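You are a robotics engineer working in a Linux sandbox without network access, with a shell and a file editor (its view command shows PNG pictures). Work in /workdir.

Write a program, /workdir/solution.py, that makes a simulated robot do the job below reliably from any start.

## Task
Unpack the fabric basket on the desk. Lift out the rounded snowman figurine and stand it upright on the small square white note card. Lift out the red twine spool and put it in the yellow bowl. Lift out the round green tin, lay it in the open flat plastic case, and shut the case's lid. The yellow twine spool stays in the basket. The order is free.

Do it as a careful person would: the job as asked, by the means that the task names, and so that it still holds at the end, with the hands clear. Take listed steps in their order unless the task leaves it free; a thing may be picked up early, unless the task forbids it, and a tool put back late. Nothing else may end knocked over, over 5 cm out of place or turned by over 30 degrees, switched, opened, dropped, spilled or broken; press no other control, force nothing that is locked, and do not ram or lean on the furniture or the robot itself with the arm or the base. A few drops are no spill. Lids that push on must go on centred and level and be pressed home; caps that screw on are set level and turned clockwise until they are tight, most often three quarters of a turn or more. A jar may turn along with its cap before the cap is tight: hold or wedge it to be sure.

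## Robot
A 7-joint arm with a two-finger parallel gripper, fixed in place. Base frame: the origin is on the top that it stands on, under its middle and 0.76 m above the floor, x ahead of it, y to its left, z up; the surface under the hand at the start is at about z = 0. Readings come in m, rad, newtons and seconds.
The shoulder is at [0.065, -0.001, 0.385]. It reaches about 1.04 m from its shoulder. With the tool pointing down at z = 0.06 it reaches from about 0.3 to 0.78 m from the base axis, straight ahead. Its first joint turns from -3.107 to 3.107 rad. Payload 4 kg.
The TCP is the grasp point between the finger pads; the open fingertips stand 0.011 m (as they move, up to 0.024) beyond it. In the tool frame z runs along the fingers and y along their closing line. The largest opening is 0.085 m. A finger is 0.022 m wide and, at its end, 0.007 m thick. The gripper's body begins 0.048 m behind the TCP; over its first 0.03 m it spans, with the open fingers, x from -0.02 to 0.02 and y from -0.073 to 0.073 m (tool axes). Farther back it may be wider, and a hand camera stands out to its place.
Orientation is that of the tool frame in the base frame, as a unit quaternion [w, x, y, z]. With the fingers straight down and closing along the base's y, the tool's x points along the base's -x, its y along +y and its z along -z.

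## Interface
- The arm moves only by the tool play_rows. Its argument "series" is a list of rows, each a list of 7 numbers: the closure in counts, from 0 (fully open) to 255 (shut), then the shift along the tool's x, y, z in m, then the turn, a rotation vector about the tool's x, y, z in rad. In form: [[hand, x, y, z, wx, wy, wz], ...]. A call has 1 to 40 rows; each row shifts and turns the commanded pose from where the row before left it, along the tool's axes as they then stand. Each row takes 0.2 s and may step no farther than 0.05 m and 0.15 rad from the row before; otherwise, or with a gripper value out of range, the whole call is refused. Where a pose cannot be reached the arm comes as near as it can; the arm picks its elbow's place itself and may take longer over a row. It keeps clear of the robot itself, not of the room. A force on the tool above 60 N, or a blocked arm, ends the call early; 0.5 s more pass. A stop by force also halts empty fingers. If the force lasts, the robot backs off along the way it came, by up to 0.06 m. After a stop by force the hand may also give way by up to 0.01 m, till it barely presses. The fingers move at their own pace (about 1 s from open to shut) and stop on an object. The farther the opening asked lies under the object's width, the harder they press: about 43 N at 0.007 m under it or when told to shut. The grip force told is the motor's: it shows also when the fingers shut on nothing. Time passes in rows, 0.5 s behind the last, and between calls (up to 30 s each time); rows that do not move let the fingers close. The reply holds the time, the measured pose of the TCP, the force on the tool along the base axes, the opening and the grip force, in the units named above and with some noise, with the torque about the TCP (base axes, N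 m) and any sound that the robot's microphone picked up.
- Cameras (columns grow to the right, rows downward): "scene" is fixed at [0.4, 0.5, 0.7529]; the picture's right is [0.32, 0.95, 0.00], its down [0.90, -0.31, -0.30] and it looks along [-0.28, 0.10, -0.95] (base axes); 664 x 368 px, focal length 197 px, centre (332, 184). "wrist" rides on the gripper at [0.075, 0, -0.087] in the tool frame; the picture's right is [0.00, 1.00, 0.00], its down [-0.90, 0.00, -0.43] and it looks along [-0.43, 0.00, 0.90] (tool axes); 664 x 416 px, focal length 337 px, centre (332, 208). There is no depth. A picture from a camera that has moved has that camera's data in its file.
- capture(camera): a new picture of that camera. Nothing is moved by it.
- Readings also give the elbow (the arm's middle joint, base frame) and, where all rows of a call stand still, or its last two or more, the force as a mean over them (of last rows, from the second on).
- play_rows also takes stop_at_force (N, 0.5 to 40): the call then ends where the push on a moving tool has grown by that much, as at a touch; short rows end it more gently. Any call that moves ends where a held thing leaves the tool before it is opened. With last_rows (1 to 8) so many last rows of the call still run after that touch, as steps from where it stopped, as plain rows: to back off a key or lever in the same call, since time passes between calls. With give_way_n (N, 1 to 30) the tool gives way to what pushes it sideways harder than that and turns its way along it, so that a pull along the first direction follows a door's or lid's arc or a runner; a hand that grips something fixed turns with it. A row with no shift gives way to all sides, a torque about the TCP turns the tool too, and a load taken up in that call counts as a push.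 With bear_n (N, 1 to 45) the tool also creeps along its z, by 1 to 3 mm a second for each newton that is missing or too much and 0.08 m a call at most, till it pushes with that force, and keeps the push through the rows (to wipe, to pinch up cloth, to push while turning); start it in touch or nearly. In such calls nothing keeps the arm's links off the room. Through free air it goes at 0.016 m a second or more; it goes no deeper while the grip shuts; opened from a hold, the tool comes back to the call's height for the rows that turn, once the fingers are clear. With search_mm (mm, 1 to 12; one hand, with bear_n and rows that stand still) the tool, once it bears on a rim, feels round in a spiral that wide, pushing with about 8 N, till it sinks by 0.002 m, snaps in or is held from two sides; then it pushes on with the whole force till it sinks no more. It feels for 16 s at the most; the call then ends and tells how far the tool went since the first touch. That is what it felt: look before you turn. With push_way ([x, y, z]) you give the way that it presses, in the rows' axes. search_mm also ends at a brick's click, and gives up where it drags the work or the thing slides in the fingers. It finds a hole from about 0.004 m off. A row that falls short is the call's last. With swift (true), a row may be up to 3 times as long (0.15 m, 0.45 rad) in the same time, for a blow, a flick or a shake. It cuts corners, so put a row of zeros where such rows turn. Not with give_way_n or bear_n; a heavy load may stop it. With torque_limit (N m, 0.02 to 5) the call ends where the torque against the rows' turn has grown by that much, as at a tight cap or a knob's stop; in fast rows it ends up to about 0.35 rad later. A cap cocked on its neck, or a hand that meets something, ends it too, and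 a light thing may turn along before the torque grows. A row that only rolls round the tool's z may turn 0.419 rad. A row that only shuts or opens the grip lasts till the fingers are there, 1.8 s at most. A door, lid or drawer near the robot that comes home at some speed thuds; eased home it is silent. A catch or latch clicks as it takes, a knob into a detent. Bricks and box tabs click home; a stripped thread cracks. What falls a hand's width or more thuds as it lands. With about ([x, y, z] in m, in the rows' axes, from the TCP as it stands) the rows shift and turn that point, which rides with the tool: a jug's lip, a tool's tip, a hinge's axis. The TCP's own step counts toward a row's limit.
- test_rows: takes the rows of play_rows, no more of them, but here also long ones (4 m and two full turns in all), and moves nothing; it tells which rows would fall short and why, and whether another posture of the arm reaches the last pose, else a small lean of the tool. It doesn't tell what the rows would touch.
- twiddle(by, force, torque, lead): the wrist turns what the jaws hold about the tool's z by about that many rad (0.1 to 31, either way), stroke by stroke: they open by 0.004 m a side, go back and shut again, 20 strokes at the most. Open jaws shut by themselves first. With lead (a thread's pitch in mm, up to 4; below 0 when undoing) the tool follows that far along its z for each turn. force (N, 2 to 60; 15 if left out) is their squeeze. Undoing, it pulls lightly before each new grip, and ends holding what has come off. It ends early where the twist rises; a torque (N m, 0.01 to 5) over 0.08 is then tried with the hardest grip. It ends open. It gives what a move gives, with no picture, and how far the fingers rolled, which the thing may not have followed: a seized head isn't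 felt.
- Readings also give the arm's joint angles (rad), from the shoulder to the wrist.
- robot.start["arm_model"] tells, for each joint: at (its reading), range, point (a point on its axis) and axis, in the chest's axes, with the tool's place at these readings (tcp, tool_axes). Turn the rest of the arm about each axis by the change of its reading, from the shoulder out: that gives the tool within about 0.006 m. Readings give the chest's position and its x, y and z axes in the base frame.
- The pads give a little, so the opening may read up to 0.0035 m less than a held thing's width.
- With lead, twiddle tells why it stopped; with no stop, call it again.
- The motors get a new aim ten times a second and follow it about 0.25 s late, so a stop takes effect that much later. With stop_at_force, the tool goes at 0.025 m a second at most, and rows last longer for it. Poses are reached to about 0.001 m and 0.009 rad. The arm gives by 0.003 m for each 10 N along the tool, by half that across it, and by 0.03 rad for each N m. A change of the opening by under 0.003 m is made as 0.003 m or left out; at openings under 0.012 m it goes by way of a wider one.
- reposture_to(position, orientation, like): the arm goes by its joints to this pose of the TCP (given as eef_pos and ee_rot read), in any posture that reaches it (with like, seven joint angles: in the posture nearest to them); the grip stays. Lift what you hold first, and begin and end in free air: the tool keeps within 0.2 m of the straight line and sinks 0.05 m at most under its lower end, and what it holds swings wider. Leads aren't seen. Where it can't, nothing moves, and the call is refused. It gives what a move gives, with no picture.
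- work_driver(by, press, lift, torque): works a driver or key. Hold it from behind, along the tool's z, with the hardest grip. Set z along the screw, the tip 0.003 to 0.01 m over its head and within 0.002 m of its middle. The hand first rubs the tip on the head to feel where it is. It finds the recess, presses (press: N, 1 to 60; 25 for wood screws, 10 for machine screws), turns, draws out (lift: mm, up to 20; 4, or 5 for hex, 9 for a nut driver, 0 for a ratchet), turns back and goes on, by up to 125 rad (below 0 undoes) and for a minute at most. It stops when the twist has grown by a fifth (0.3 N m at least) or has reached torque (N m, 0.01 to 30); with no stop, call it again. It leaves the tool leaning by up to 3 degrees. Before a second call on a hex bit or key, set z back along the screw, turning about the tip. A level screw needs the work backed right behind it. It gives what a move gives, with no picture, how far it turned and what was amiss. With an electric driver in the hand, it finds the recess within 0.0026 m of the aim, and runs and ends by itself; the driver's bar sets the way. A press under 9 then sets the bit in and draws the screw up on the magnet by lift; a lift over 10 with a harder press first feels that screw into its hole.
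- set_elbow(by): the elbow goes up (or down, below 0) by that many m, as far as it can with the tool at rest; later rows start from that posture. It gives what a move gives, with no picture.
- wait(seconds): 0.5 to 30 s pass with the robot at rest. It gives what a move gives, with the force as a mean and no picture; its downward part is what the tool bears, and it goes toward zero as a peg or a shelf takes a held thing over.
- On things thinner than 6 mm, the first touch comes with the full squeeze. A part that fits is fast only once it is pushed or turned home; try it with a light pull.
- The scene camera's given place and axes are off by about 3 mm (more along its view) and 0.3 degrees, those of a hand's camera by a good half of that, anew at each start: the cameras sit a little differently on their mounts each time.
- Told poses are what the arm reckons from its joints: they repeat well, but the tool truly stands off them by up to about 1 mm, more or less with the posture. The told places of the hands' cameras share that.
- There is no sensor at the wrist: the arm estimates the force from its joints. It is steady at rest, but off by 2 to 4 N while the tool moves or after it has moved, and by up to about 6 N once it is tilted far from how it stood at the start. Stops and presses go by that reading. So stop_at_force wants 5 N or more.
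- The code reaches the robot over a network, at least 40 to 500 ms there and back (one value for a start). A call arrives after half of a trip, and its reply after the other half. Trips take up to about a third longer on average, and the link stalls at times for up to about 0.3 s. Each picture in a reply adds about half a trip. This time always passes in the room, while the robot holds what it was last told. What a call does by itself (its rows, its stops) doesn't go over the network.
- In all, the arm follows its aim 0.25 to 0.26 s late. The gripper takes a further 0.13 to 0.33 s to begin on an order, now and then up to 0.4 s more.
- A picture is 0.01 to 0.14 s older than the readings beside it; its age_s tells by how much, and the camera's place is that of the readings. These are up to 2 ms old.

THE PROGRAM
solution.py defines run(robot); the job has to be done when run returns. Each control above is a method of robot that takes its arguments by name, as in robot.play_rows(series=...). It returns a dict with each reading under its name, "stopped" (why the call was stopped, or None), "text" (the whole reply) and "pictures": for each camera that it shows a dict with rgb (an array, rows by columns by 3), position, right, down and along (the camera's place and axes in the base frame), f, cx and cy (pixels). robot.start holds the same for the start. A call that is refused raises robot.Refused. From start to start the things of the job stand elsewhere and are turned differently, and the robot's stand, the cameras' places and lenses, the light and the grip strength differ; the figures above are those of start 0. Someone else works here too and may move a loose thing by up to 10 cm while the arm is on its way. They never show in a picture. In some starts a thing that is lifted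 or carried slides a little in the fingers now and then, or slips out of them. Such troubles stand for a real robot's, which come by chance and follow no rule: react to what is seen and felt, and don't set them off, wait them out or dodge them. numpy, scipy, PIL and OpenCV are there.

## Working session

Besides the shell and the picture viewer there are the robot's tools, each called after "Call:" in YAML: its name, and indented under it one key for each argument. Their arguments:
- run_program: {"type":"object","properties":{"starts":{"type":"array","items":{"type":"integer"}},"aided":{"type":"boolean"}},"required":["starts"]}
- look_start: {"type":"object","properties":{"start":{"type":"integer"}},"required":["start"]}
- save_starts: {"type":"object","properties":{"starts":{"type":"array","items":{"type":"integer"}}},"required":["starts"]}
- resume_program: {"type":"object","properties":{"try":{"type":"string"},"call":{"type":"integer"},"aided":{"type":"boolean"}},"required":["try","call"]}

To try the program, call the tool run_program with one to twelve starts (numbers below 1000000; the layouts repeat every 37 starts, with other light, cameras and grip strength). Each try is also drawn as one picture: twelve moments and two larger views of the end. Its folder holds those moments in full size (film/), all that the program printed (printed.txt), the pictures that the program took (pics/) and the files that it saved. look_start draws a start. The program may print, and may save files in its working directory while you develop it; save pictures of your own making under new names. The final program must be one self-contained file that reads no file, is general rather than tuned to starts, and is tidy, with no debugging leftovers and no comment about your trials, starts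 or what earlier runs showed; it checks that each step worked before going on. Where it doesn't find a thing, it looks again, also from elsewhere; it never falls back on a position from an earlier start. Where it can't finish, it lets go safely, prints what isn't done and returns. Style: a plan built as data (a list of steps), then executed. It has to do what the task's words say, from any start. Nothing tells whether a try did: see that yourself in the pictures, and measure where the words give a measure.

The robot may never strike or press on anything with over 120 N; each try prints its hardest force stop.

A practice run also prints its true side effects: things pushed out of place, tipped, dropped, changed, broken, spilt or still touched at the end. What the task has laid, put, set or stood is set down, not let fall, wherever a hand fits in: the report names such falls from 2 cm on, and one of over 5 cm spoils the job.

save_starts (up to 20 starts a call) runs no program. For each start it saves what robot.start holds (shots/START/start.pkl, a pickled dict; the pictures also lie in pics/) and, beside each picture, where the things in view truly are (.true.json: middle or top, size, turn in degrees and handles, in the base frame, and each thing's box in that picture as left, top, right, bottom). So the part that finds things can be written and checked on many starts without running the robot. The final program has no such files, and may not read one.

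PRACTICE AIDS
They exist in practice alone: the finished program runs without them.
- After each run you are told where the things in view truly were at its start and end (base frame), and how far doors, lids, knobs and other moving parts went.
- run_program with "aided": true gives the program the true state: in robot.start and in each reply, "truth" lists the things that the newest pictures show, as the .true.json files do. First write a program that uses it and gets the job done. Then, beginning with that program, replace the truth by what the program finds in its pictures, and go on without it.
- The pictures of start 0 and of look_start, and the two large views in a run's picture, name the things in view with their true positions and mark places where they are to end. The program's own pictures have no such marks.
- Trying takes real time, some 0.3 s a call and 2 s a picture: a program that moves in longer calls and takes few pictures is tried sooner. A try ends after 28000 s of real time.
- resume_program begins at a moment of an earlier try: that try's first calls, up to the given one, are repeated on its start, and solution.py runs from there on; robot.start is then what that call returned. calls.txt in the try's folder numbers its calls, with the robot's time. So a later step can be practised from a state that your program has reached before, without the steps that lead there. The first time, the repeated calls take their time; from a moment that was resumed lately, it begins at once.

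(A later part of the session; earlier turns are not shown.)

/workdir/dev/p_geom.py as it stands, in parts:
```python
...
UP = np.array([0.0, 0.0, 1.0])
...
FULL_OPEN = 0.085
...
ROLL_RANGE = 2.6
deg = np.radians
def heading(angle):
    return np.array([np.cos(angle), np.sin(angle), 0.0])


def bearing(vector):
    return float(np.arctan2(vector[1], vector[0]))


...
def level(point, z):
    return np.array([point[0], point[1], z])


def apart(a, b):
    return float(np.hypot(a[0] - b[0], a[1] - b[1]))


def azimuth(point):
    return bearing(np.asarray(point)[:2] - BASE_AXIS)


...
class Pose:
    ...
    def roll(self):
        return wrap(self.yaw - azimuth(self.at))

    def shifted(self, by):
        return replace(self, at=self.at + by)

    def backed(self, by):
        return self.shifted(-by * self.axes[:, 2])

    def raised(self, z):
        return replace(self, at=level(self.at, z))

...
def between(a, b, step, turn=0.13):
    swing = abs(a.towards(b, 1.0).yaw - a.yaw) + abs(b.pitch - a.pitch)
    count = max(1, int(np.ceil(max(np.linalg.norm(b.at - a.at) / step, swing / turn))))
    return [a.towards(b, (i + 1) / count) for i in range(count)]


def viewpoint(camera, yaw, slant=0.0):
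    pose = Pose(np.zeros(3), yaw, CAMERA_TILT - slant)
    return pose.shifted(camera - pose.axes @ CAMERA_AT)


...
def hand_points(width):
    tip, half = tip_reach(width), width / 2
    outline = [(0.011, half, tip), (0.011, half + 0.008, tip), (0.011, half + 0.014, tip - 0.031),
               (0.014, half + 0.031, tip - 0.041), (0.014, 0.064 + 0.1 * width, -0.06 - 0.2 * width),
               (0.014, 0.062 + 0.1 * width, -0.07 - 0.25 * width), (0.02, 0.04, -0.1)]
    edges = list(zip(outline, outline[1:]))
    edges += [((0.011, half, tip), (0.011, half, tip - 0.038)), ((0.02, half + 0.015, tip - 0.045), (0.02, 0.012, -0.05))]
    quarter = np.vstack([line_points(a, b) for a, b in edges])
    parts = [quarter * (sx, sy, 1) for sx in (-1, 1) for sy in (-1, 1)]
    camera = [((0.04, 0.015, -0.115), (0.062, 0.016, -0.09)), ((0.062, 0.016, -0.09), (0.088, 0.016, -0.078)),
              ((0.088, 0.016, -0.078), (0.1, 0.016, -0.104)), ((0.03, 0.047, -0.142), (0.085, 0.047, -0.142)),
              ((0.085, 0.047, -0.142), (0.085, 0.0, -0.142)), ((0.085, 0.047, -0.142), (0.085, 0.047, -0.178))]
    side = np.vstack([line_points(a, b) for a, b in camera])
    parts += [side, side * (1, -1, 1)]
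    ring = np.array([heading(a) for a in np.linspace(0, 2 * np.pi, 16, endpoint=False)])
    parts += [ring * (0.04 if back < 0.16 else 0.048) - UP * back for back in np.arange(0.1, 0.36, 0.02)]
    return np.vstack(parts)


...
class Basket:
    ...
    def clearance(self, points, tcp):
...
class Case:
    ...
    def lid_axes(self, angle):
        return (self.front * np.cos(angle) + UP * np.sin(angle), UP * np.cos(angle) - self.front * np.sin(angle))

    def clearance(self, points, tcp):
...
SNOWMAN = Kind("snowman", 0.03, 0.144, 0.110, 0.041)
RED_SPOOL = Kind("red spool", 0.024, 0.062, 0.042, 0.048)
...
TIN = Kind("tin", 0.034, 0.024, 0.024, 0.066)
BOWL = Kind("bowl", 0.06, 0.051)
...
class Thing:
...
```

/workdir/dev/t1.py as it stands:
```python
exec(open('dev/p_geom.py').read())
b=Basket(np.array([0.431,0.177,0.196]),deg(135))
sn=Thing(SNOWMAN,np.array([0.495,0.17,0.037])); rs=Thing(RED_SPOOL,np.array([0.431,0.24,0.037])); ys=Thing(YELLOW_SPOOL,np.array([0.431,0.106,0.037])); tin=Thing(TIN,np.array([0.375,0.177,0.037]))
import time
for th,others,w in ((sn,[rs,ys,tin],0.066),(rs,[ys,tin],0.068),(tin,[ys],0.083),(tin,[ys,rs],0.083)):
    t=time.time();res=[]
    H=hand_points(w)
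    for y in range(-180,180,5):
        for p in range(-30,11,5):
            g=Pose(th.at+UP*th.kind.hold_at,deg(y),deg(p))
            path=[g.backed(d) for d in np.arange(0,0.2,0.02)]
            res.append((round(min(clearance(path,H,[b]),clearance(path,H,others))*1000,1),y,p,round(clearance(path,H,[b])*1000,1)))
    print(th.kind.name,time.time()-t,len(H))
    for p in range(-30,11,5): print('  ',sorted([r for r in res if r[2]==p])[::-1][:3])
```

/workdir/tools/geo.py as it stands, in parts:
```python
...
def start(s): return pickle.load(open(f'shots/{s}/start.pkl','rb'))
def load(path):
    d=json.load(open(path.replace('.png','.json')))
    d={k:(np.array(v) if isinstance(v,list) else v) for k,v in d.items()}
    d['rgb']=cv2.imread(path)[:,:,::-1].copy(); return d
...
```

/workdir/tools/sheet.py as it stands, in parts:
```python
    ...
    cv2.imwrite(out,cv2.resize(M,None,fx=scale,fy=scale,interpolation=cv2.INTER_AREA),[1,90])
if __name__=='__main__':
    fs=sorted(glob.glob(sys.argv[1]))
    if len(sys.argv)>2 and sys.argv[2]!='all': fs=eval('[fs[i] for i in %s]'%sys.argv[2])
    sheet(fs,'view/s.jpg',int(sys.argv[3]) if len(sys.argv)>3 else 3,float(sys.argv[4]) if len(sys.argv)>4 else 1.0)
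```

```bash
cd /workdir; python3 - <<'E'
s=open('dev/p_geom.py').read()
s=s.replace("""(0.011, half + 0.014, tip - 0.031),
               (0.014, half + 0.031, tip - 0.041), (0.014, 0.064 + 0.1 * width, -0.06 - 0.2 * width),
               (0.014, 0.062 + 0.1 * width, -0.07 - 0.25 * width), (0.02, 0.04, -0.1)]""","""(0.011, half + 0.014, tip - 0.036),
               (0.0135, half + 0.028, tip - 0.045), (0.0135, half + 0.031, tip - 0.051),
               (0.0135, 0.0625 + 0.07 * width, -0.063 - 0.29 * width), (0.02, 0.04, -0.1)]""")
open('dev/p_geom.py','w').write(s)
s=open('dev/t1.py').read()
s=s[:s.index('for th,others')]+'''
for th,others,w,dz in ((sn,[rs,ys,tin],0.062,0),(rs,[ys,tin],0.066,0),(tin,[ys],0.081,0),(tin,[ys],0.081,0.003)):
    res=[]
    H=hand_points(w)
    for y in range(-180,180,3):
        for p in range(-24,13,4):
            g=Pose(th.at+UP*(th.kind.hold_at+dz),deg(y),deg(p))
            path=[g.backed(d) for d in np.arange(0,0.2,0.02)]
            a,c=clearance(path,H,[b]),clearance(path,H,others)
            res.append((round(float(min(a,c))*1000,1),y,p,round(float(a)*1000,1),round(float(c)*1000,1)))
    print(th.kind.name)
    for p in range(-24,13,4): print('  ',sorted([r for r in res if r[2]==p])[::-1][:3])
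'''
open('dev/t1.py','w').write(s)
E
python3 dev/t1.py
```

```text
snowman
   [(15.2, -174, -24, 15.2, 49.3), (14.9, -177, -24, 14.9, 50.7), (13.2, -171, -24, 13.2, 48.0)]
   [(13.7, -174, -20, 13.7, 48.4), (13.1, -177, -20, 13.1, 49.7), (11.8, -171, -20, 11.8, 47.2)]
   [(12.2, -174, -16, 12.2, 47.6), (11.3, -177, -16, 11.3, 48.9), (10.4, -171, -16, 10.4, 46.5)]
   [(10.5, -174, -12, 10.5, 46.9), (9.5, -177, -12, 9.5, 48.1), (8.6, -171, -12, 8.6, 45.8)]
   [(8.3, -174, -8, 8.3, 46.4), (7.3, -177, -8, 7.3, 47.5), (6.5, -171, -8, 6.5, 45.3)]
   [(6.0, -174, -4, 6.0, 45.9), (4.7, -177, -4, 4.7, 47.0), (4.4, -171, -4, 4.4, 45.0)]
   [(3.9, 6, 0, 3.9, 45.6), (3.9, -174, 0, 3.9, 45.6), (2.4, 9, 0, 2.4, 44.7)]
   [(6.0, 6, 4, 6.0, 45.9), (4.7, 3, 4, 4.7, 47.0), (4.4, 9, 4, 4.4, 45.0)]
   [(8.3, 6, 8, 8.3, 46.4), (7.3, 3, 8, 7.3, 47.5), (6.5, 9, 8, 6.5, 45.3)]
   [(10.5, 6, 12, 10.5, 46.9), (9.5, 3, 12, 9.5, 48.1), (8.6, 9, 12, 8.6, 45.8)]
red spool
   [(5.5, -87, -24, 5.5, 15.5), (4.5, -84, -24, 4.5, 15.5), (3.9, -90, -24, 3.9, 15.8)]
   [(7.6, -93, -20, 7.6, 23.3), (6.6, -90, -20, 6.6, 23.8), (6.4, -96, -20, 6.4, 23.2)]
   [(11.3, -102, -16, 11.3, 30.9), (10.3, -99, -16, 10.3, 29.8), (10.0, -105, -16, 10.0, 31.3)]
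   [(12.1, -102, -12, 12.1, 31.2), (11.8, -105, -12, 11.8, 33.4), (10.8, -99, -12, 10.8, 29.0)]
   [(11.3, -102, -8, 11.3, 30.5), (10.5, -105, -8, 10.5, 32.6), (9.1, -108, -8, 9.1, 34.4)]
   [(8.7, -102, -4, 8.7, 29.5), (7.1, -105, -4, 7.1, 31.7), (6.8, -99, -4, 6.8, 27.4)]
   [(3.1, -102, 0, 3.1, 28.3), (3.0, -105, 0, 3.0, 30.4), (1.7, -108, 0, 1.7, 32.2)]
   [(-1.3, -105, 4, -1.3, 29.3), (-2.3, -108, 4, -2.3, 31.1), (-3.2, -111, 4, -3.2, 32.8)]
   [(-5.9, -108, 8, -5.9, 30.0), (-5.9, -111, 8, -5.9, 31.7), (-6.3, -105, 8, -6.3, 28.2)]
   [(-9.7, -111, 12, -9.7, 30.8), (-10.2, -108, 12, -10.2, 29.0), (-10.4, -114, 12, -10.4, 32.5)]
tin
   [(0.4, -6, -24, 0.4, 2.2), (-0.6, -9, -24, -0.6, 3.9), (-1.6, -12, -24, -1.6, 6.3)]
   [(2.6, 0, -20, 2.6, 3.6), (1.4, -3, -20, 1.4, 4.9), (0.6, 3, -20, 0.6, 1.0)]
   [(3.9, 3, -16, 4.0, 3.9), (2.7, 0, -16, 2.7, 6.9), (1.4, -3, -16, 1.4, 8.4)]
   [(4.2, 3, -12, 4.2, 7.1), (3.5, 6, -12, 5.7, 3.5), (2.8, 0, -12, 2.8, 9.5)]
   [(5.9, 6, -8, 5.9, 6.0), (3.9, 3, -8, 3.9, 9.4), (2.5, 9, -8, 7.5, 2.5)]
   [(5.0, 9, -4, 6.9, 5.0), (4.2, 6, -4, 4.2, 8.5), (1.8, 3, -4, 1.8, 11.2)]
   [(4.2, 12, 0, 5.8, 4.2), (3.1, 9, 0, 3.1, 7.6), (1.1, 15, 0, 4.6, 1.1)]
   [(-0.2, 15, 4, -0.2, 3.7), (-1.1, 18, 4, -1.1, 1.3), (-1.8, 21, 4, -1.8, -0.3)]
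   [(-5.1, 18, 8, -5.1, 3.4), (-5.8, 21, 8, -5.8, 1.3), (-6.0, 15, 8, -6.0, 6.3)]
   [(-10.4, 21, 12, -10.4, 3.1), (-10.8, 24, 12, -10.8, 0.8), (-10.9, 18, 12, -10.9, 5.7)]
tin
   [(0.8, -6, -24, 0.8, 4.9), (0.5, -9, -24, 0.5, 5.9), (-0.3, -12, -24, -0.3, 7.7)]
   [(3.4, 0, -20, 3.4, 5.3), (2.5, -3, -20, 2.5, 7.7), (1.4, -6, -20, 1.4, 8.4)]
   [(4.7, 3, -16, 5.1, 4.7), (3.8, 0, -16, 3.8, 7.9), (2.6, -3, -16, 2.6, 9.9)]
   [(5.3, 3, -12, 5.3, 7.1), (3.8, 0, -12, 3.8, 9.5), (3.5, 6, -12, 6.8, 3.5)]
   [(6.1, 6, -8, 6.8, 6.1), (4.2, 3, -8, 4.2, 9.4), (2.8, 9, -8, 8.6, 2.8)]
   [(5.5, 9, -4, 7.2, 5.5), (4.6, 6, -4, 4.6, 8.8), (2.9, 12, -4, 9.1, 2.9)]
   [(5.4, 12, 0, 5.9, 5.4), (3.2, 9, 0, 3.2, 8.3), (2.6, 15, 0, 4.6, 2.6)]
   [(0.0, 15, 4, 0.0, 4.5), (-0.9, 18, 4, -0.9, 1.9), (-1.4, 12, 4, -1.4, 7.4)]
   [(-5.4, 18, 8, -5.4, 3.8), (-6.0, 21, 8, -6.0, 1.3), (-6.2, 15, 8, -6.2, 6.6)]
   [(-10.6, 156, 12, -10.6, 28.5), (-10.6, 21, 12, -10.6, 3.1), (-11.0, 159, 12, -11.0, 26.5)]
```

```bash
cd /workdir; cat > dev/p_arm.py <<'E'


class Trouble(Exception):
    """A step did not come out as it should."""


class Arm:
    def __init__(self, robot):
        self.robot = robot
        self.state = robot.start
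        self.opening = FULL_OPEN

    @property
    def at(self):
        return np.array(self.state["eef_pos"])

    @property
    def axes(self):
        return Rotation.from_quat(np.roll(self.state["ee_rot"], -1)).as_matrix()

    @property
    def pose(self):
        x, y, z = self.axes.T
        yaw = bearing(y) + np.pi / 2
        return Pose(self.at, yaw, float(np.arctan2(z @ heading(yaw), -z[2])))

    @property
    def width(self):
        return self.state["grip_width"]

    @property
    def force(self):
        return np.array(self.state["wrist_force"])

    @property
    def closure(self):
        return int(np.clip(round((FULL_OPEN - self.opening) / FULL_OPEN * 255), 0, 255))

    def play(self, rows, **options):
        self.state = self.robot.play_rows(series=rows, **options)
        return self.state["stopped"]

    def follow(self, poses, step=0.04, guard=None):
        path, last = [], self.pose
        for pose in poses:
            path += between(last, pose, step)
            last = pose
        options = {"stop_at_force": guard} if guard else {}
        for first in range(0, len(path), 40):
            at, axes, rows = self.at, self.axes, []
            for pose in path[first:first + 40]:
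                turn = Rotation.from_matrix(axes.T @ pose.axes).as_rotvec()
                shift = axes.T @ (pose.at - at)
                turn *= min(1.0, 0.149 / max(np.linalg.norm(turn), 1e-9))
                shift *= min(1.0, 0.049 / max(np.linalg.norm(shift), 1e-9))
                rows.append([self.closure, *shift.tolist(), *turn.tolist()])
                at, axes = at + axes @ shift, axes @ Rotation.from_rotvec(turn).as_matrix()
            if self.play(rows, **options):
                return self.state["stopped"]
        return None

    def jaws(self, opening):
        self.opening = opening
        self.play([[self.closure, 0, 0, 0, 0, 0, 0]])
        return self.width

    def unfold(self, pose):
        like = [azimuth(pose.at), 0.3, 0.0, 1.5, 0.0, 1.3, pose.roll]
        quaternion = np.roll(Rotation.from_matrix(pose.axes).as_quat(), 1)
        self.state = self.robot.reposture_to(position=pose.at.tolist(), orientation=quaternion.tolist(), like=like)

    def picture(self, camera="wrist"):
        return self.robot.capture(camera=camera)["pictures"][camera]
E
cat > dev/spy.py <<'E'


class Spy:
    def __init__(self, robot):
        self._r = robot; self.start = robot.start; self.Refused = robot.Refused; self.n = 0
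        self.truth = list(robot.start.get('truth', [])); self.last = robot.start
        self.pics = [dict(n=0, tag='start', cam=c, pic=p, truth=robot.start.get('truth'), state={k: v for k, v in robot.start.items() if k not in ('pictures', 'truth')}) for c, p in robot.start['pictures'].items()]
        self.tag = ''; self.lines = []
    def __getattr__(self, name):
        f = getattr(self._r, name)
        def call(**kw):
            rep = f(**kw); self.n += 1
            if name == 'capture':
                self.truth = rep.get('truth', [])
                self.pics.append(dict(n=self.n, tag=self.tag, cam=kw['camera'], pic=rep['pictures'][kw['camera']], truth=rep.get('truth'), state={k: v for k, v in self.last.items() if k not in ('pictures', 'truth')}))
                self.lines.append('%d capture %s' % (self.n, self.tag))
            elif name != 'test_rows':
                self.last = rep
                extra = [l for l in rep['text'].split('\n') if l.split(':')[0] not in ('time_s', 'eef_pos', 'ee_rot', 'wrist_force', 'moment', 'grip_width', 'grip_force', 'joint angles', 'elbow', 'chest position', 'chest axes') and not l.startswith('joints allow')]
                self.lines.append('%d %s %s t=%s p=%s F=%s w=%s g=%s q=%s %s' % (self.n, name[:4], self.tag, rep['time_s'], rep['eef_pos'], rep['wrist_force'], rep['grip_width'], rep['grip_force'], np.round(rep['joint angles'], 1).tolist(), ' | '.join(e[:110] for e in extra)))
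            return rep
        return call
    def note(self, *a):
        self.lines.append('    # ' + ' '.join(str(x) for x in a))
    def save(self):
        pickle.dump(self.pics, open('pics.pkl', 'wb')); open('trace.txt', 'w').write('\n'.join(self.lines) + '\n')
E
cat > dev/e4.py <<'E'


def pick_pose(thing, width, obstacles):
    H = hand_points(width); best = None
    for y in range(-180, 180, 3):
        for p in range(-16, 13, 4):
            g = Pose(thing.at + UP * thing.kind.hold_at, deg(y), deg(p))
            if abs(g.roll) > ROLL_RANGE - 0.3: continue
            c = clearance([g.backed(d) for d in np.arange(0, 0.2, 0.025)], H, obstacles)
            c = min(c, 0.012) - 0.004 * abs(g.pitch)
            if best is None or c > best[0]: best = (c, g)
    return best

def run(robot):
    spy = Spy(robot)
    try:
        job(spy)
    finally:
        spy.save()

def job(spy):
    arm = Arm(spy); A = np.array; known = {}
    def upd():
        for t in spy.truth:
            n = t['name']
            if n == 'twine spool':
                if 'red' not in known:
                    sn = known.get('snowman figurine') or [q for q in spy.truth if q['name'] == 'snowman figurine'][0]
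                    known['red' if t['centre'][1] > sn['centre'][1] else 'yellow'] = t; continue
                if 'yellow' not in known and apart(t['centre'], known['red']['centre']) > 0.1: known['yellow'] = t; continue
                n = 'yellow' if 'yellow' in known and apart(t['centre'], known['yellow']['centre']) < 0.02 else 'red'
            if n == 'project case' and 'top' not in t: continue
            if n in known and 'centre' in t and n != 'project case lid' and apart(t['centre'], known[n]['centre']) > 0.004 and arm.opening > 0:
                spy.note('moved', n, known[n]['centre'], t['centre'], t.get('tilt'))
            known[n] = t
    def look(tag, pose=None):
        spy.tag = tag
        if pose is not None: arm.follow(pose if isinstance(pose, list) else [pose])
        arm.picture(); upd()
    foot = lambda n: level(known[n]['centre'], known[n]['foot_top_z'][0])
    upd()
    b = foot('snowman figurine') + [-0.064, 0.007, 0]
    spy.tag = 'unfold'
    v1 = viewpoint(level(b, 0.53), azimuth(b) + np.pi / 2)
    arm.unfold(v1)
    look('v1'); arm.picture('scene'); upd()
    look('v2', viewpoint(level(b + 0.06 * heading(v1.yaw), 0.43), v1.yaw - 0.8, deg(5)))
    basket = Basket(level(known['fabric basket']['centre'], 0.196), deg(known['fabric basket']['yaw']))
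    def get_case():
        lid = known['project case lid']; f = A(lid['handles'][0]) - A(lid['pivot'])
        return Case(level(known['project case']['top'], 0), bearing(f), deg(lid['now']))
    c0 = A(known['project case']['top']) if 'project case' in known else b + [-0.146, 0.28, 0]
    away = bearing(c0 - b)
    look('case0', viewpoint(level(c0 - 0.12 * heading(away), 0.47), away, deg(-12)))
    look('case1', viewpoint(level(c0 - 0.01 * heading(away), 0.46), away))
    case = get_case()
    bw = foot('glazed bowl')
    look('bowl', [viewpoint(level(b, 0.45), away - 0.8), viewpoint(level(bw, 0.40), bearing(bw - b))])
    cd = foot('note card')
    look('card', viewpoint(level(cd, 0.36), bearing(cd - b)))
    for name, kind, width, dest, others in (('snowman figurine', SNOWMAN, 0.064, 'note card', ['red', 'yellow']), ('red', RED_SPOOL, 0.067, 'glazed bowl', ['yellow']), ('ring tin', TIN, 0.082, 'project case', ['yellow'])):
      for attempt in range(2):
        cruise = 0.225 + kind.hold_at
        thing = Thing(kind, foot(name))
        if known[name]['tilt'] > 10: spy.note('lying', known[name]); break
        c, g = pick_pose(thing, width, [basket] + [Thing(RED_SPOOL, foot(o)) for o in others])
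        arm.opening = width
        look('find ' + name, [arm.pose.raised(max(0.31, arm.at[2])), viewpoint(level(basket.at, 0.42), g.yaw, deg(8))])
        up = lambda z: g.backed((z - g.at[2]) / np.cos(g.pitch))
        look('over ' + name, up(0.24))
        thing = Thing(kind, foot(name))
        c, g = pick_pose(thing, width, [basket] + [Thing(RED_SPOOL, foot(o)) for o in others])
        spy.note('grasp', c, np.degrees([g.yaw, g.pitch]))
        spy.tag = 'in'
        arm.follow([up(0.24)])
        if arm.follow([g.backed(0.05)], guard=7): spy.note('BLOCKED'); arm.follow([up(0.24)]); continue
        look('near ' + name)
        if apart(foot(name), thing.at) > 0.004: arm.follow([up(0.24)]); continue
        if arm.follow([g], guard=7): spy.note('BLOCKED'); arm.follow([up(0.24)]); continue
        arm.jaws(0.0); look('held0 ' + name)
        stop = arm.follow([g.shifted(UP * 0.01), up(cruise)], step=0.025)
        look('held1 ' + name)
        if stop or arm.width < 0.02: spy.note('LOST'); arm.jaws(width); look('lost', up(0.3)); continue
        def target():
            if dest == 'project case':
                case = get_case(); return level(case.at + 0.012 * case.front, 0.016)
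            return foot(dest) + UP * (0.001 if dest == 'note card' else 0.008)
        def plan():
            obst = [basket, get_case()] + ([Thing(SNOWMAN, foot('snowman figurine'))] if kind is not SNOWMAN else []) + ([Thing(BOWL, foot('glazed bowl'))] if kind is not RED_SPOOL else [])
            best = None
            for y in range(-180, 180, 10):
                p = Pose(target() + UP * kind.hold_at, deg(y), g.pitch)
                if abs(p.roll) > ROLL_RANGE - 0.3: continue
                c = min(0.03, clearance([p.shifted(UP * d) for d in np.arange(0, 0.3, 0.03)], hand_points(width), obst)) - 0.003 * abs(p.roll - g.roll)
                if best is None or c > best[0]: best = (c, p)
            spy.note('place', best[0], np.degrees(best[1].yaw))
            return best[1]
        p = plan()
        if kind is TIN and (case.front @ (b - case.at)) < 0: cruise = 0.335
        spy.tag = 'carry'
        stop = arm.follow([arm.pose.raised(cruise), p.raised(cruise)], step=0.03)
        look('held2 ' + name)
        if stop or arm.width < 0.02: spy.note('LOST'); arm.jaws(width); look('lost', arm.pose.raised(0.33)); continue
        p = plan()
        stop = arm.follow([p.raised(cruise), p.shifted(UP * 0.06)], step=0.03)
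        look('held3 ' + name)
        if stop or arm.width < 0.02: spy.note('LOST'); arm.jaws(width); look('lost', arm.pose.raised(0.33)); continue
        p = plan()
        arm.follow([p.shifted(UP * 0.025)], step=0.02)
        spy.tag = 'touch'
        arm.follow([p.shifted(-UP * 0.012)], step=0.003, guard=6)
        spy.note('touch at', arm.at[2] - p.at[2])
        arm.jaws(width)
        look('placed0 ' + name, arm.pose.shifted(UP * 0.1))
        look('placed1 ' + name, arm.pose.raised(max(cruise, 0.3)))
        break
    case = get_case()
    arm.opening = 0.0
    side = 1 if case.front @ (b - case.at) > 0 else -1
    yaw = case.yaw if side > 0 else case.yaw + np.pi
    def push(angle, gap=0.0, reach=0.2):
        lean = deg(np.interp(angle, [0, deg(45), deg(80)], [-10, 0, 12]))
        out, normal = case.lid_axes(angle)
        pose = Pose(np.zeros(3), yaw, -side * lean)
        tip = case.hinge + reach * out + normal * (case.LID_HALF + gap + 0.011 * abs(pose.axes[:, 0] @ normal))
        return pose.shifted(tip - 0.024 * pose.axes[:, 2])
    first = push(case.lid, 0.012)
    look('lid top', [arm.pose.raised(0.335), first.backed(0.06)])
    spy.tag = 'lid'
    arm.follow([first], guard=6)
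    for a in (76, 70, 55, 40, 25, 10, 4):
        st = arm.follow([push(deg(a))], step=0.01, guard=15)
        look('lid %d' % a); spy.note('lid', known['project case lid']['now'], known['project case'])
    arm.follow([push(0, -0.015)], step=0.002, guard=12)
    look('lid 0'); spy.note('lid', known['project case lid']['now'], arm.at - push(0).at)
    look('shut0', arm.pose.raised(0.2))
    arm.opening = FULL_OPEN
    look('shut1', [arm.pose.raised(0.3), viewpoint(level(c0 - 0.01 * heading(away), 0.46), away)])
E
cat dev/p_geom.py dev/p_arm.py dev/spy.py dev/e4.py > solution.py
```

```text
(no output)
```

Call:
run_program:
  starts: [3]
  aided: true

```text
start 3: the program ran to its end; ended at 154 s after 105 calls; force stops 0; side effects: none; picture: runs/008_start3/film.png
truly, at the start (base frame, m): snowman figurine middle [0.495, 0.17, 0.109], turned 135.0 degrees; note card middle [0.675, 0.173, 0.0], turned 170.0 degrees; twine spool middle [0.431, 0.24, 0.068], turned 135.0 degrees; glazed bowl middle [0.627, 0.327, 0.026], turned -132.0 degrees; ring tin middle [0.375, 0.177, 0.049], turned 135.0 degrees; project case top [0.285, 0.457, 0.003], turned 45.0 degrees; project case lid middle [0.22, 0.523, 0.163], turned to 80.0 degrees (shut 0.0, open 88.0); fabric basket middle [0.431, 0.177, 0.113], turned 135.0 degrees; twine spool middle [0.431, 0.106, 0.068], turned 135.0 degrees
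truly, at the end (base frame, m): snowman figurine middle [0.674, 0.173, 0.073], turned 129.0 degrees; twine spool middle [0.627, 0.327, 0.038], turned -159.0 degrees; glazed bowl middle [0.627, 0.327, 0.026], turned -132.0 degrees; ring tin middle [0.293, 0.449, 0.028], turned 119.0 degrees; project case top [0.285, 0.457, 0.003], turned 45.0 degrees; project case lid middle [0.286, 0.457, 0.058], turned to 2.6 degrees (shut 0.0, open 88.0); project case middle [0.285, 0.457, 0.025], turned 45.0 degrees; paper pad middle [0.264, 0.436, 0.01], turned 51.0 degrees; pearl pack middle [0.366, 0.539, 0.009], turned 45.0 degrees; fabric basket middle [0.431, 0.177, 0.113], turned 135.0 degrees; grey curtain middle [0.147, 0.549, 0.672], its own corners [[-0.077, 0.35, 0.041], [0.343, 0.759, 0.037], [0.298, 0.735, 1.305], [-0.038, 0.399, 1.305]], 3% lying open; tab box middle [0.527, 0.385, 0.028], turned 55.0 degrees; pocket folder middle [0.421, 0.194, 0.022], turned 48.0 degrees; pocket folder middle [0.417, 0.184, 0.028], turned 52.0 degrees; pocket folder middle [0.435, 0.209, 0.01], turned 50.0 degrees; pocket folder middle [0.438, 0.219, 0.004], turned 42.0 degrees
truly, parts that move: project case lid turns from 0 (shut) to 88 (open) degrees: 80 at the start, 2.3 to 80 on the way, 2.6 at the end; floor lamp neck turns from -100 (shut) to 0 (open) degrees: -0 at the start, -0 to -0 on the way, -0 at the end
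```

```bash
cd /workdir; grep -v capture runs/008_start3/trace.txt | sed 's/ q=\[[^]]*\]//; s/the force on the tool changed.*/FORCE/' | cut -c1-150 | (head -3; echo; grep -E '#|touch|lid|stop|sound|held0') ; cat > tools/ps.py <<'E'
import sys,pickle,cv2,numpy as np,re,glob
def sheet(items,out='view/s.jpg',cols=3,scale=1.0):
    ims=[]
    for lab,im in items:
        c=np.zeros((416,664,3),np.uint8); c[:im.shape[0],:im.shape[1]]=im[:416,:664,::-1]
        cv2.putText(c,lab,(5,24),0,0.8,(255,0,255),2); ims.append(c)
    while len(ims)%cols: ims.append(np.zeros_like(ims[0]))
    M=np.vstack([np.hstack(ims[i:i+cols]) for i in range(0,len(ims),cols)])
    cv2.imwrite(out,cv2.resize(M,None,fx=scale,fy=scale,interpolation=cv2.INTER_AREA),[1,90])
if __name__=='__main__':
    items=[]
    for d in sorted(sum([glob.glob('runs/'+g) for g in sys.argv[1].split(',')],[])):
        for e in pickle.load(open(d+'/pics.pkl','rb')):
            lab='%s %d %s %s'%(d.split('start')[1],e['n'],e['tag'],e['cam'])
            if re.search(sys.argv[2],lab): items.append((lab.replace(' wrist',''),e['pic']['rgb']))
    print(len(items))
    sheet(items[:36],cols=int(sys.argv[3]) if len(sys.argv)>3 else 4,scale=float(sys.argv[4]) if len(sys.argv)>4 else 0.6)
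E
python3 tools/ps.py '008*' 'v[12] w|case|held[13] [rs]|near ri|lid (55|25|0)|shut' 4 0.7
```

```text
1 repo unfold t=2.6 p=[0.4439, 0.1499, 0.4186] F=[0.7, -0.8, -0.8] w=0.0853 g=0.0 
    # moved pocket folder [0.417, 0.184, 0.028] [0.421, 0.194, 0.022] 0
    # moved pocket folder [0.421, 0.194, 0.022] [0.438, 0.198, 0.016] 0

    # moved pocket folder [0.435, 0.209, 0.01] [0.438, 0.219, 0.004] 0
24 play held0 snowman figurine t=35.4 p=[0.4552, 0.1655, 0.3342] F=[1.3, -0.7, 0.4] w=0.0411 g=33.0 
    # place 0.0299808598937565 0.0
    # place 0.0299808598937565 0.0
    # place 0.0299808598937565 0.0
31 play touch t=44.4 p=[0.6752, 0.1742, 0.1112] F=[-1.4, 0.4, 2.7] w=0.0411 g=32.8 stopped in row 12: FORCE
    # touch at 0.00019999999999999185
32 play touch t=45.8 p=[0.6747, 0.173, 0.1113] F=[-0.7, 0.3, 1.8] w=0.0645 g=0.1 mean force: [-0.83, 0.44, 1.9]
    # moved pocket folder [0.421, 0.194, 0.022] [0.438, 0.198, 0.016] 0
    # moved pocket folder [0.438, 0.198, 0.016] [0.435, 0.209, 0.01] 0
    # moved pocket folder [0.435, 0.209, 0.01] [0.417, 0.184, 0.028] 0
    # moved pocket folder [0.417, 0.184, 0.028] [0.421, 0.194, 0.022] 0
    # moved pocket folder [0.421, 0.194, 0.022] [0.438, 0.219, 0.004] 0
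    # moved pocket folder [0.438, 0.219, 0.004] [0.438, 0.198, 0.016] 0
    # moved pocket folder [0.438, 0.198, 0.016] [0.417, 0.184, 0.028] 0
    # moved pocket folder [0.417, 0.184, 0.028] [0.421, 0.194, 0.022] 0
    # moved pocket folder [0.421, 0.194, 0.022] [0.435, 0.209, 0.01] 0
    # moved pocket folder [0.435, 0.209, 0.01] [0.438, 0.219, 0.004] 0
    # moved pocket folder [0.438, 0.219, 0.004] [0.417, 0.184, 0.028] 0
    # moved pocket folder [0.417, 0.184, 0.028] [0.421, 0.194, 0.022] 0
    # moved pocket folder [0.421, 0.194, 0.022] [0.438, 0.198, 0.016] 0
    # moved pocket folder [0.438, 0.198, 0.016] [0.435, 0.209, 0.01] 0
    # moved pocket folder [0.435, 0.209, 0.01] [0.438, 0.219, 0.004] 0
    # moved pocket folder [0.438, 0.219, 0.004] [0.417, 0.184, 0.028] 0
    # moved pocket folder [0.417, 0.184, 0.028] [0.421, 0.194, 0.022] 0
    # moved pocket folder [0.421, 0.194, 0.022] [0.438, 0.198, 0.016] 0
    # moved pocket folder [0.438, 0.198, 0.016] [0.435, 0.209, 0.01] 0
    # moved pocket folder [0.435, 0.209, 0.01] [0.438, 0.219, 0.004] 0
    # grasp 0.007808139914857028 [-96. -16.]
    # moved pocket folder [0.438, 0.219, 0.004] [0.417, 0.184, 0.028] 0
    # moved pocket folder [0.417, 0.184, 0.028] [0.421, 0.194, 0.022] 0
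    # moved pocket folder [0.421, 0.194, 0.022] [0.438, 0.198, 0.016] 0
    # moved pocket folder [0.438, 0.198, 0.016] [0.435, 0.209, 0.01] 0
    # moved pocket folder [0.435, 0.209, 0.01] [0.438, 0.219, 0.004] 0
47 play held0 red t=70.8 p=[0.4248, 0.1868, 0.2668] F=[0.5, -1.3, -1.3] w=0.0476 g=33.6 
    # place 0.026391045779645808 -29.999999999999996
    # place 0.026391045779645808 -29.999999999999996
    # place 0.026391045779645808 -29.999999999999996
54 play touch t=80.5 p=[0.6266, 0.3271, 0.0501] F=[-0.2, 0.1, 1.5] w=0.0476 g=33.7 stopped in row 12: FORCE
    # touch at 9.999999999999593e-05
55 play touch t=81.7 p=[0.6266, 0.327, 0.05] F=[0.1, 0.0, 0.6] w=0.0671 g=0.1 mean force: [0.08, 0.09, 0.73]
    # moved pocket folder [0.417, 0.184, 0.028] [0.438, 0.219, 0.004] 0
    # moved pocket folder [0.438, 0.219, 0.004] [0.438, 0.198, 0.016] 0
    # moved pocket folder [0.438, 0.198, 0.016] [0.435, 0.209, 0.01] 0
    # moved pocket folder [0.435, 0.209, 0.01] [0.421, 0.194, 0.022] 0
    # moved pocket folder [0.421, 0.194, 0.022] [0.417, 0.184, 0.028] 0
    # moved pocket folder [0.417, 0.184, 0.028] [0.438, 0.198, 0.016] 0
    # moved pocket folder [0.438, 0.198, 0.016] [0.435, 0.209, 0.01] 0
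    # moved pocket folder [0.435, 0.209, 0.01] [0.438, 0.219, 0.004] 0
    # moved pocket folder [0.438, 0.219, 0.004] [0.421, 0.194, 0.022] 0
    # moved pocket folder [0.421, 0.194, 0.022] [0.417, 0.184, 0.028] 0
    # moved pocket folder [0.417, 0.184, 0.028] [0.421, 0.194, 0.022] 0
    # moved pocket folder [0.421, 0.194, 0.022] [0.438, 0.198, 0.016] 0
    # moved pocket folder [0.438, 0.198, 0.016] [0.435, 0.209, 0.01] 0
    # moved pocket folder [0.435, 0.209, 0.01] [0.438, 0.219, 0.004] 0
    # moved pocket folder [0.438, 0.219, 0.004] [0.417, 0.184, 0.028] 0
    # moved pocket folder [0.417, 0.184, 0.028] [0.421, 0.194, 0.022] 0
    # moved pocket folder [0.421, 0.194, 0.022] [0.438, 0.198, 0.016] 0
    # moved pocket folder [0.438, 0.198, 0.016] [0.435, 0.209, 0.01] 0
    # moved pocket folder [0.435, 0.209, 0.01] [0.438, 0.219, 0.004] 0
    # grasp 0.005204862388916489 [ 6. -8.]
    # moved pocket folder [0.438, 0.219, 0.004] [0.417, 0.184, 0.028] 0
    # moved pocket folder [0.417, 0.184, 0.028] [0.421, 0.194, 0.022] 0
    # moved pocket folder [0.421, 0.194, 0.022] [0.438, 0.198, 0.016] 0
    # moved pocket folder [0.438, 0.198, 0.016] [0.435, 0.209, 0.01] 0
    # moved pocket folder [0.435, 0.209, 0.01] [0.438, 0.219, 0.004] 0
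70 play held0 ring tin t=108.0 p=[0.4019, 0.18, 0.2483] F=[-2.5, -0.3, -0.2] w=0.0689 g=33.3 
    # place 0.027425578492192078 -10.0
    # place 0.027425578492192078 -10.0
    # place 0.027425578492192078 -10.0
77 play touch t=118.0 p=[0.2931, 0.4491, 0.0412] F=[0.1, -1.1, 1.0] w=0.0689 g=33.2 stopped in row 10: FORCE
    # touch at 0.0011999999999999997
78 play touch t=119.2 p=[0.2931, 0.449, 0.0411] F=[0.0, -1.3, 0.6] w=0.0824 g=0.1 mean force: [-0.07, -1.24, 0.66]
    # moved pocket folder [0.417, 0.184, 0.028] [0.438, 0.219, 0.004] 0
    # moved pocket folder [0.438, 0.219, 0.004] [0.435, 0.209, 0.01] 0
    # moved pocket folder [0.435, 0.209, 0.01] [0.421, 0.194, 0.022] 0
    # moved pocket folder [0.421, 0.194, 0.022] [0.417, 0.184, 0.028] 0
    # moved pocket folder [0.417, 0.184, 0.028] [0.438, 0.219, 0.004] 0
    # moved pocket folder [0.438, 0.219, 0.004] [0.435, 0.209, 0.01] 0
83 play lid top t=124.8 p=[0.2233, 0.5186, 0.336] F=[0.8, 0.3, 1.0] w=0.0 g=27.3 
85 play lid t=128.0 p=[0.2137, 0.5271, 0.2774] F=[0.5, -1.7, 2.3] w=0.0 g=26.9 
86 play lid t=129.6 p=[0.2328, 0.5105, 0.274] F=[0.2, -0.6, 0.6] w=0.0 g=27.5 
    # lid 76.8 {'name': 'project case', 'top': [0.285, 0.457, 0.003], 'size': [0.3, 0.19], 'yaw': 45.0}
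88 play lid 76 t=131.1 p=[0.2462, 0.4956, 0.2694] F=[0.4, -0.4, 1.0] w=0.0 g=27.8 
    # lid 70.8 {'name': 'project case', 'top': [0.285, 0.457, 0.003], 'size': [0.3, 0.19], 'yaw': 45.0}
90 play lid 70 t=133.8 p=[0.279, 0.462, 0.2493] F=[0.1, -1.4, 0.7] w=0.0 g=27.2 
    # lid 55.9 {'name': 'project case', 'top': [0.285, 0.457, 0.003], 'size': [0.3, 0.19], 'yaw': 45.0}
92 play lid 55 t=136.6 p=[0.3092, 0.4334, 0.2139] F=[-0.7, -0.1, 0.8] w=0.0 g=27.7 
    # lid 40.6 {'name': 'project case', 'top': [0.285, 0.457, 0.003], 'size': [0.3, 0.19], 'yaw': 45.0}
94 play lid 40 t=139.4 p=[0.3305, 0.4116, 0.1696] F=[-0.5, -0.8, 1.0] w=0.0 g=27.4 
    # lid 25.8 {'name': 'project case', 'top': [0.285, 0.457, 0.003], 'size': [0.3, 0.19], 'yaw': 45.0}
96 play lid 25 t=142.3 p=[0.3425, 0.3988, 0.1169] F=[-0.1, -1.1, 0.6] w=0.0 g=27.3 
    # lid 10.9 {'name': 'project case', 'top': [0.285, 0.457, 0.003], 'size': [0.3, 0.19], 'yaw': 45.0}
98 play lid 10 t=143.8 p=[0.3448, 0.3972, 0.0967] F=[-0.2, -0.1, 1.5] w=0.0 g=27.2 
    # lid 4.9 {'name': 'project case', 'top': [0.285, 0.457, 0.003], 'size': [0.3, 0.19], 'yaw': 45.0}
100 play lid 4 t=146.4 p=[0.3445, 0.3978, 0.0878] F=[-0.2, -2.0, 5.6] w=0.0 g=23.6 stopped in row 10: FORCE
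    # lid 2.3 [-0.0004856   0.0007856   0.00425448]
    # moved pocket folder [0.417, 0.184, 0.028] [0.421, 0.194, 0.022] 0
    # moved pocket folder [0.421, 0.194, 0.022] [0.417, 0.184, 0.028] 0
    # moved pocket folder [0.417, 0.184, 0.028] [0.435, 0.209, 0.01] 0
16
```

View /workdir/view/s.jpg

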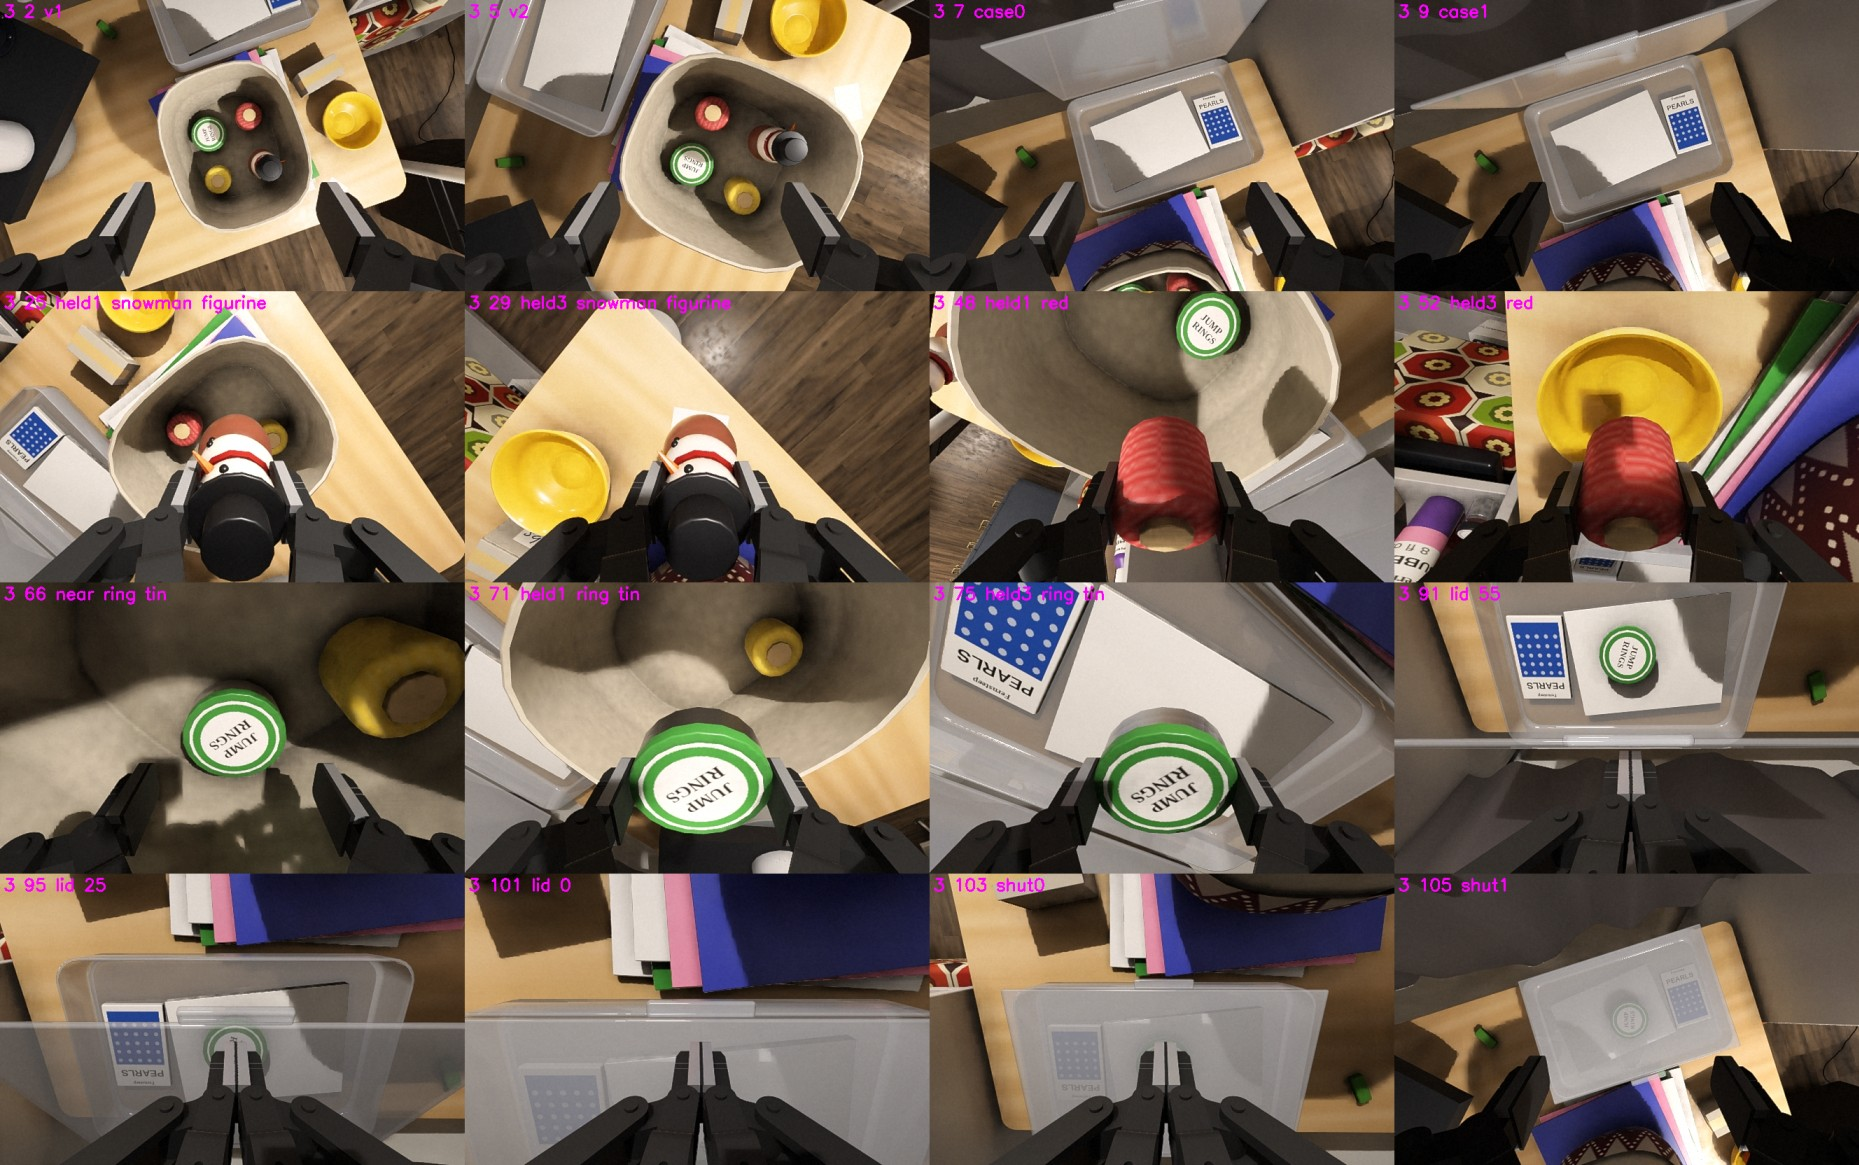

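```bash
cd /workdir; python3 - <<'E'
s=open('dev/e4.py').read()
s=s.replace("if n == 'project case' and 'top' not in t: continue","if n == 'project case' and 'top' not in t or n == 'pocket folder': continue")
s=s.replace("""    for a in (76, 70, 55, 40, 25, 10, 4):""","""    for a in (70, 55, 40, 25, 10, 4):""")
s=s.replace("; spy.note('lid', known['project case lid']['now'], known['project case'])","")
s=s.replace("""    arm.follow([push(0, -0.015)], step=0.002, guard=12)
    look('lid 0'); spy.note('lid', known['project case lid']['now'], arm.at - push(0).at)
""","""    for force in (10, 16, 24, 32, 40):
        spy.tag = 'press %d' % force
        arm.follow([push(0, -0.006 - 0.0004 * force, 0.19)], step=0.002, guard=force)
        look('lid 0'); spy.note('lid', force, known['project case lid']['now'], (arm.at - push(0).at)[2].round(4))
        if known['project case lid']['now'] < 0.7: break
        arm.follow([push(deg(4), 0, 0.19)])
""")
s=s.replace("            spy.note('place', best[0], np.degrees(best[1].yaw))\n","")
s=s.replace("spy.note('grasp', c, np.degrees([g.yaw, g.pitch]))","spy.note('grasp', round(c, 4), np.degrees([g.yaw, g.pitch]))").replace("arm.at[2] - p.at[2])","round(arm.at[2] - p.at[2], 4))")
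open('dev/e4.py','w').write(s)
E
cat dev/p_geom.py dev/p_arm.py dev/spy.py dev/e4.py > solution.py
```

```text
(no output)
```

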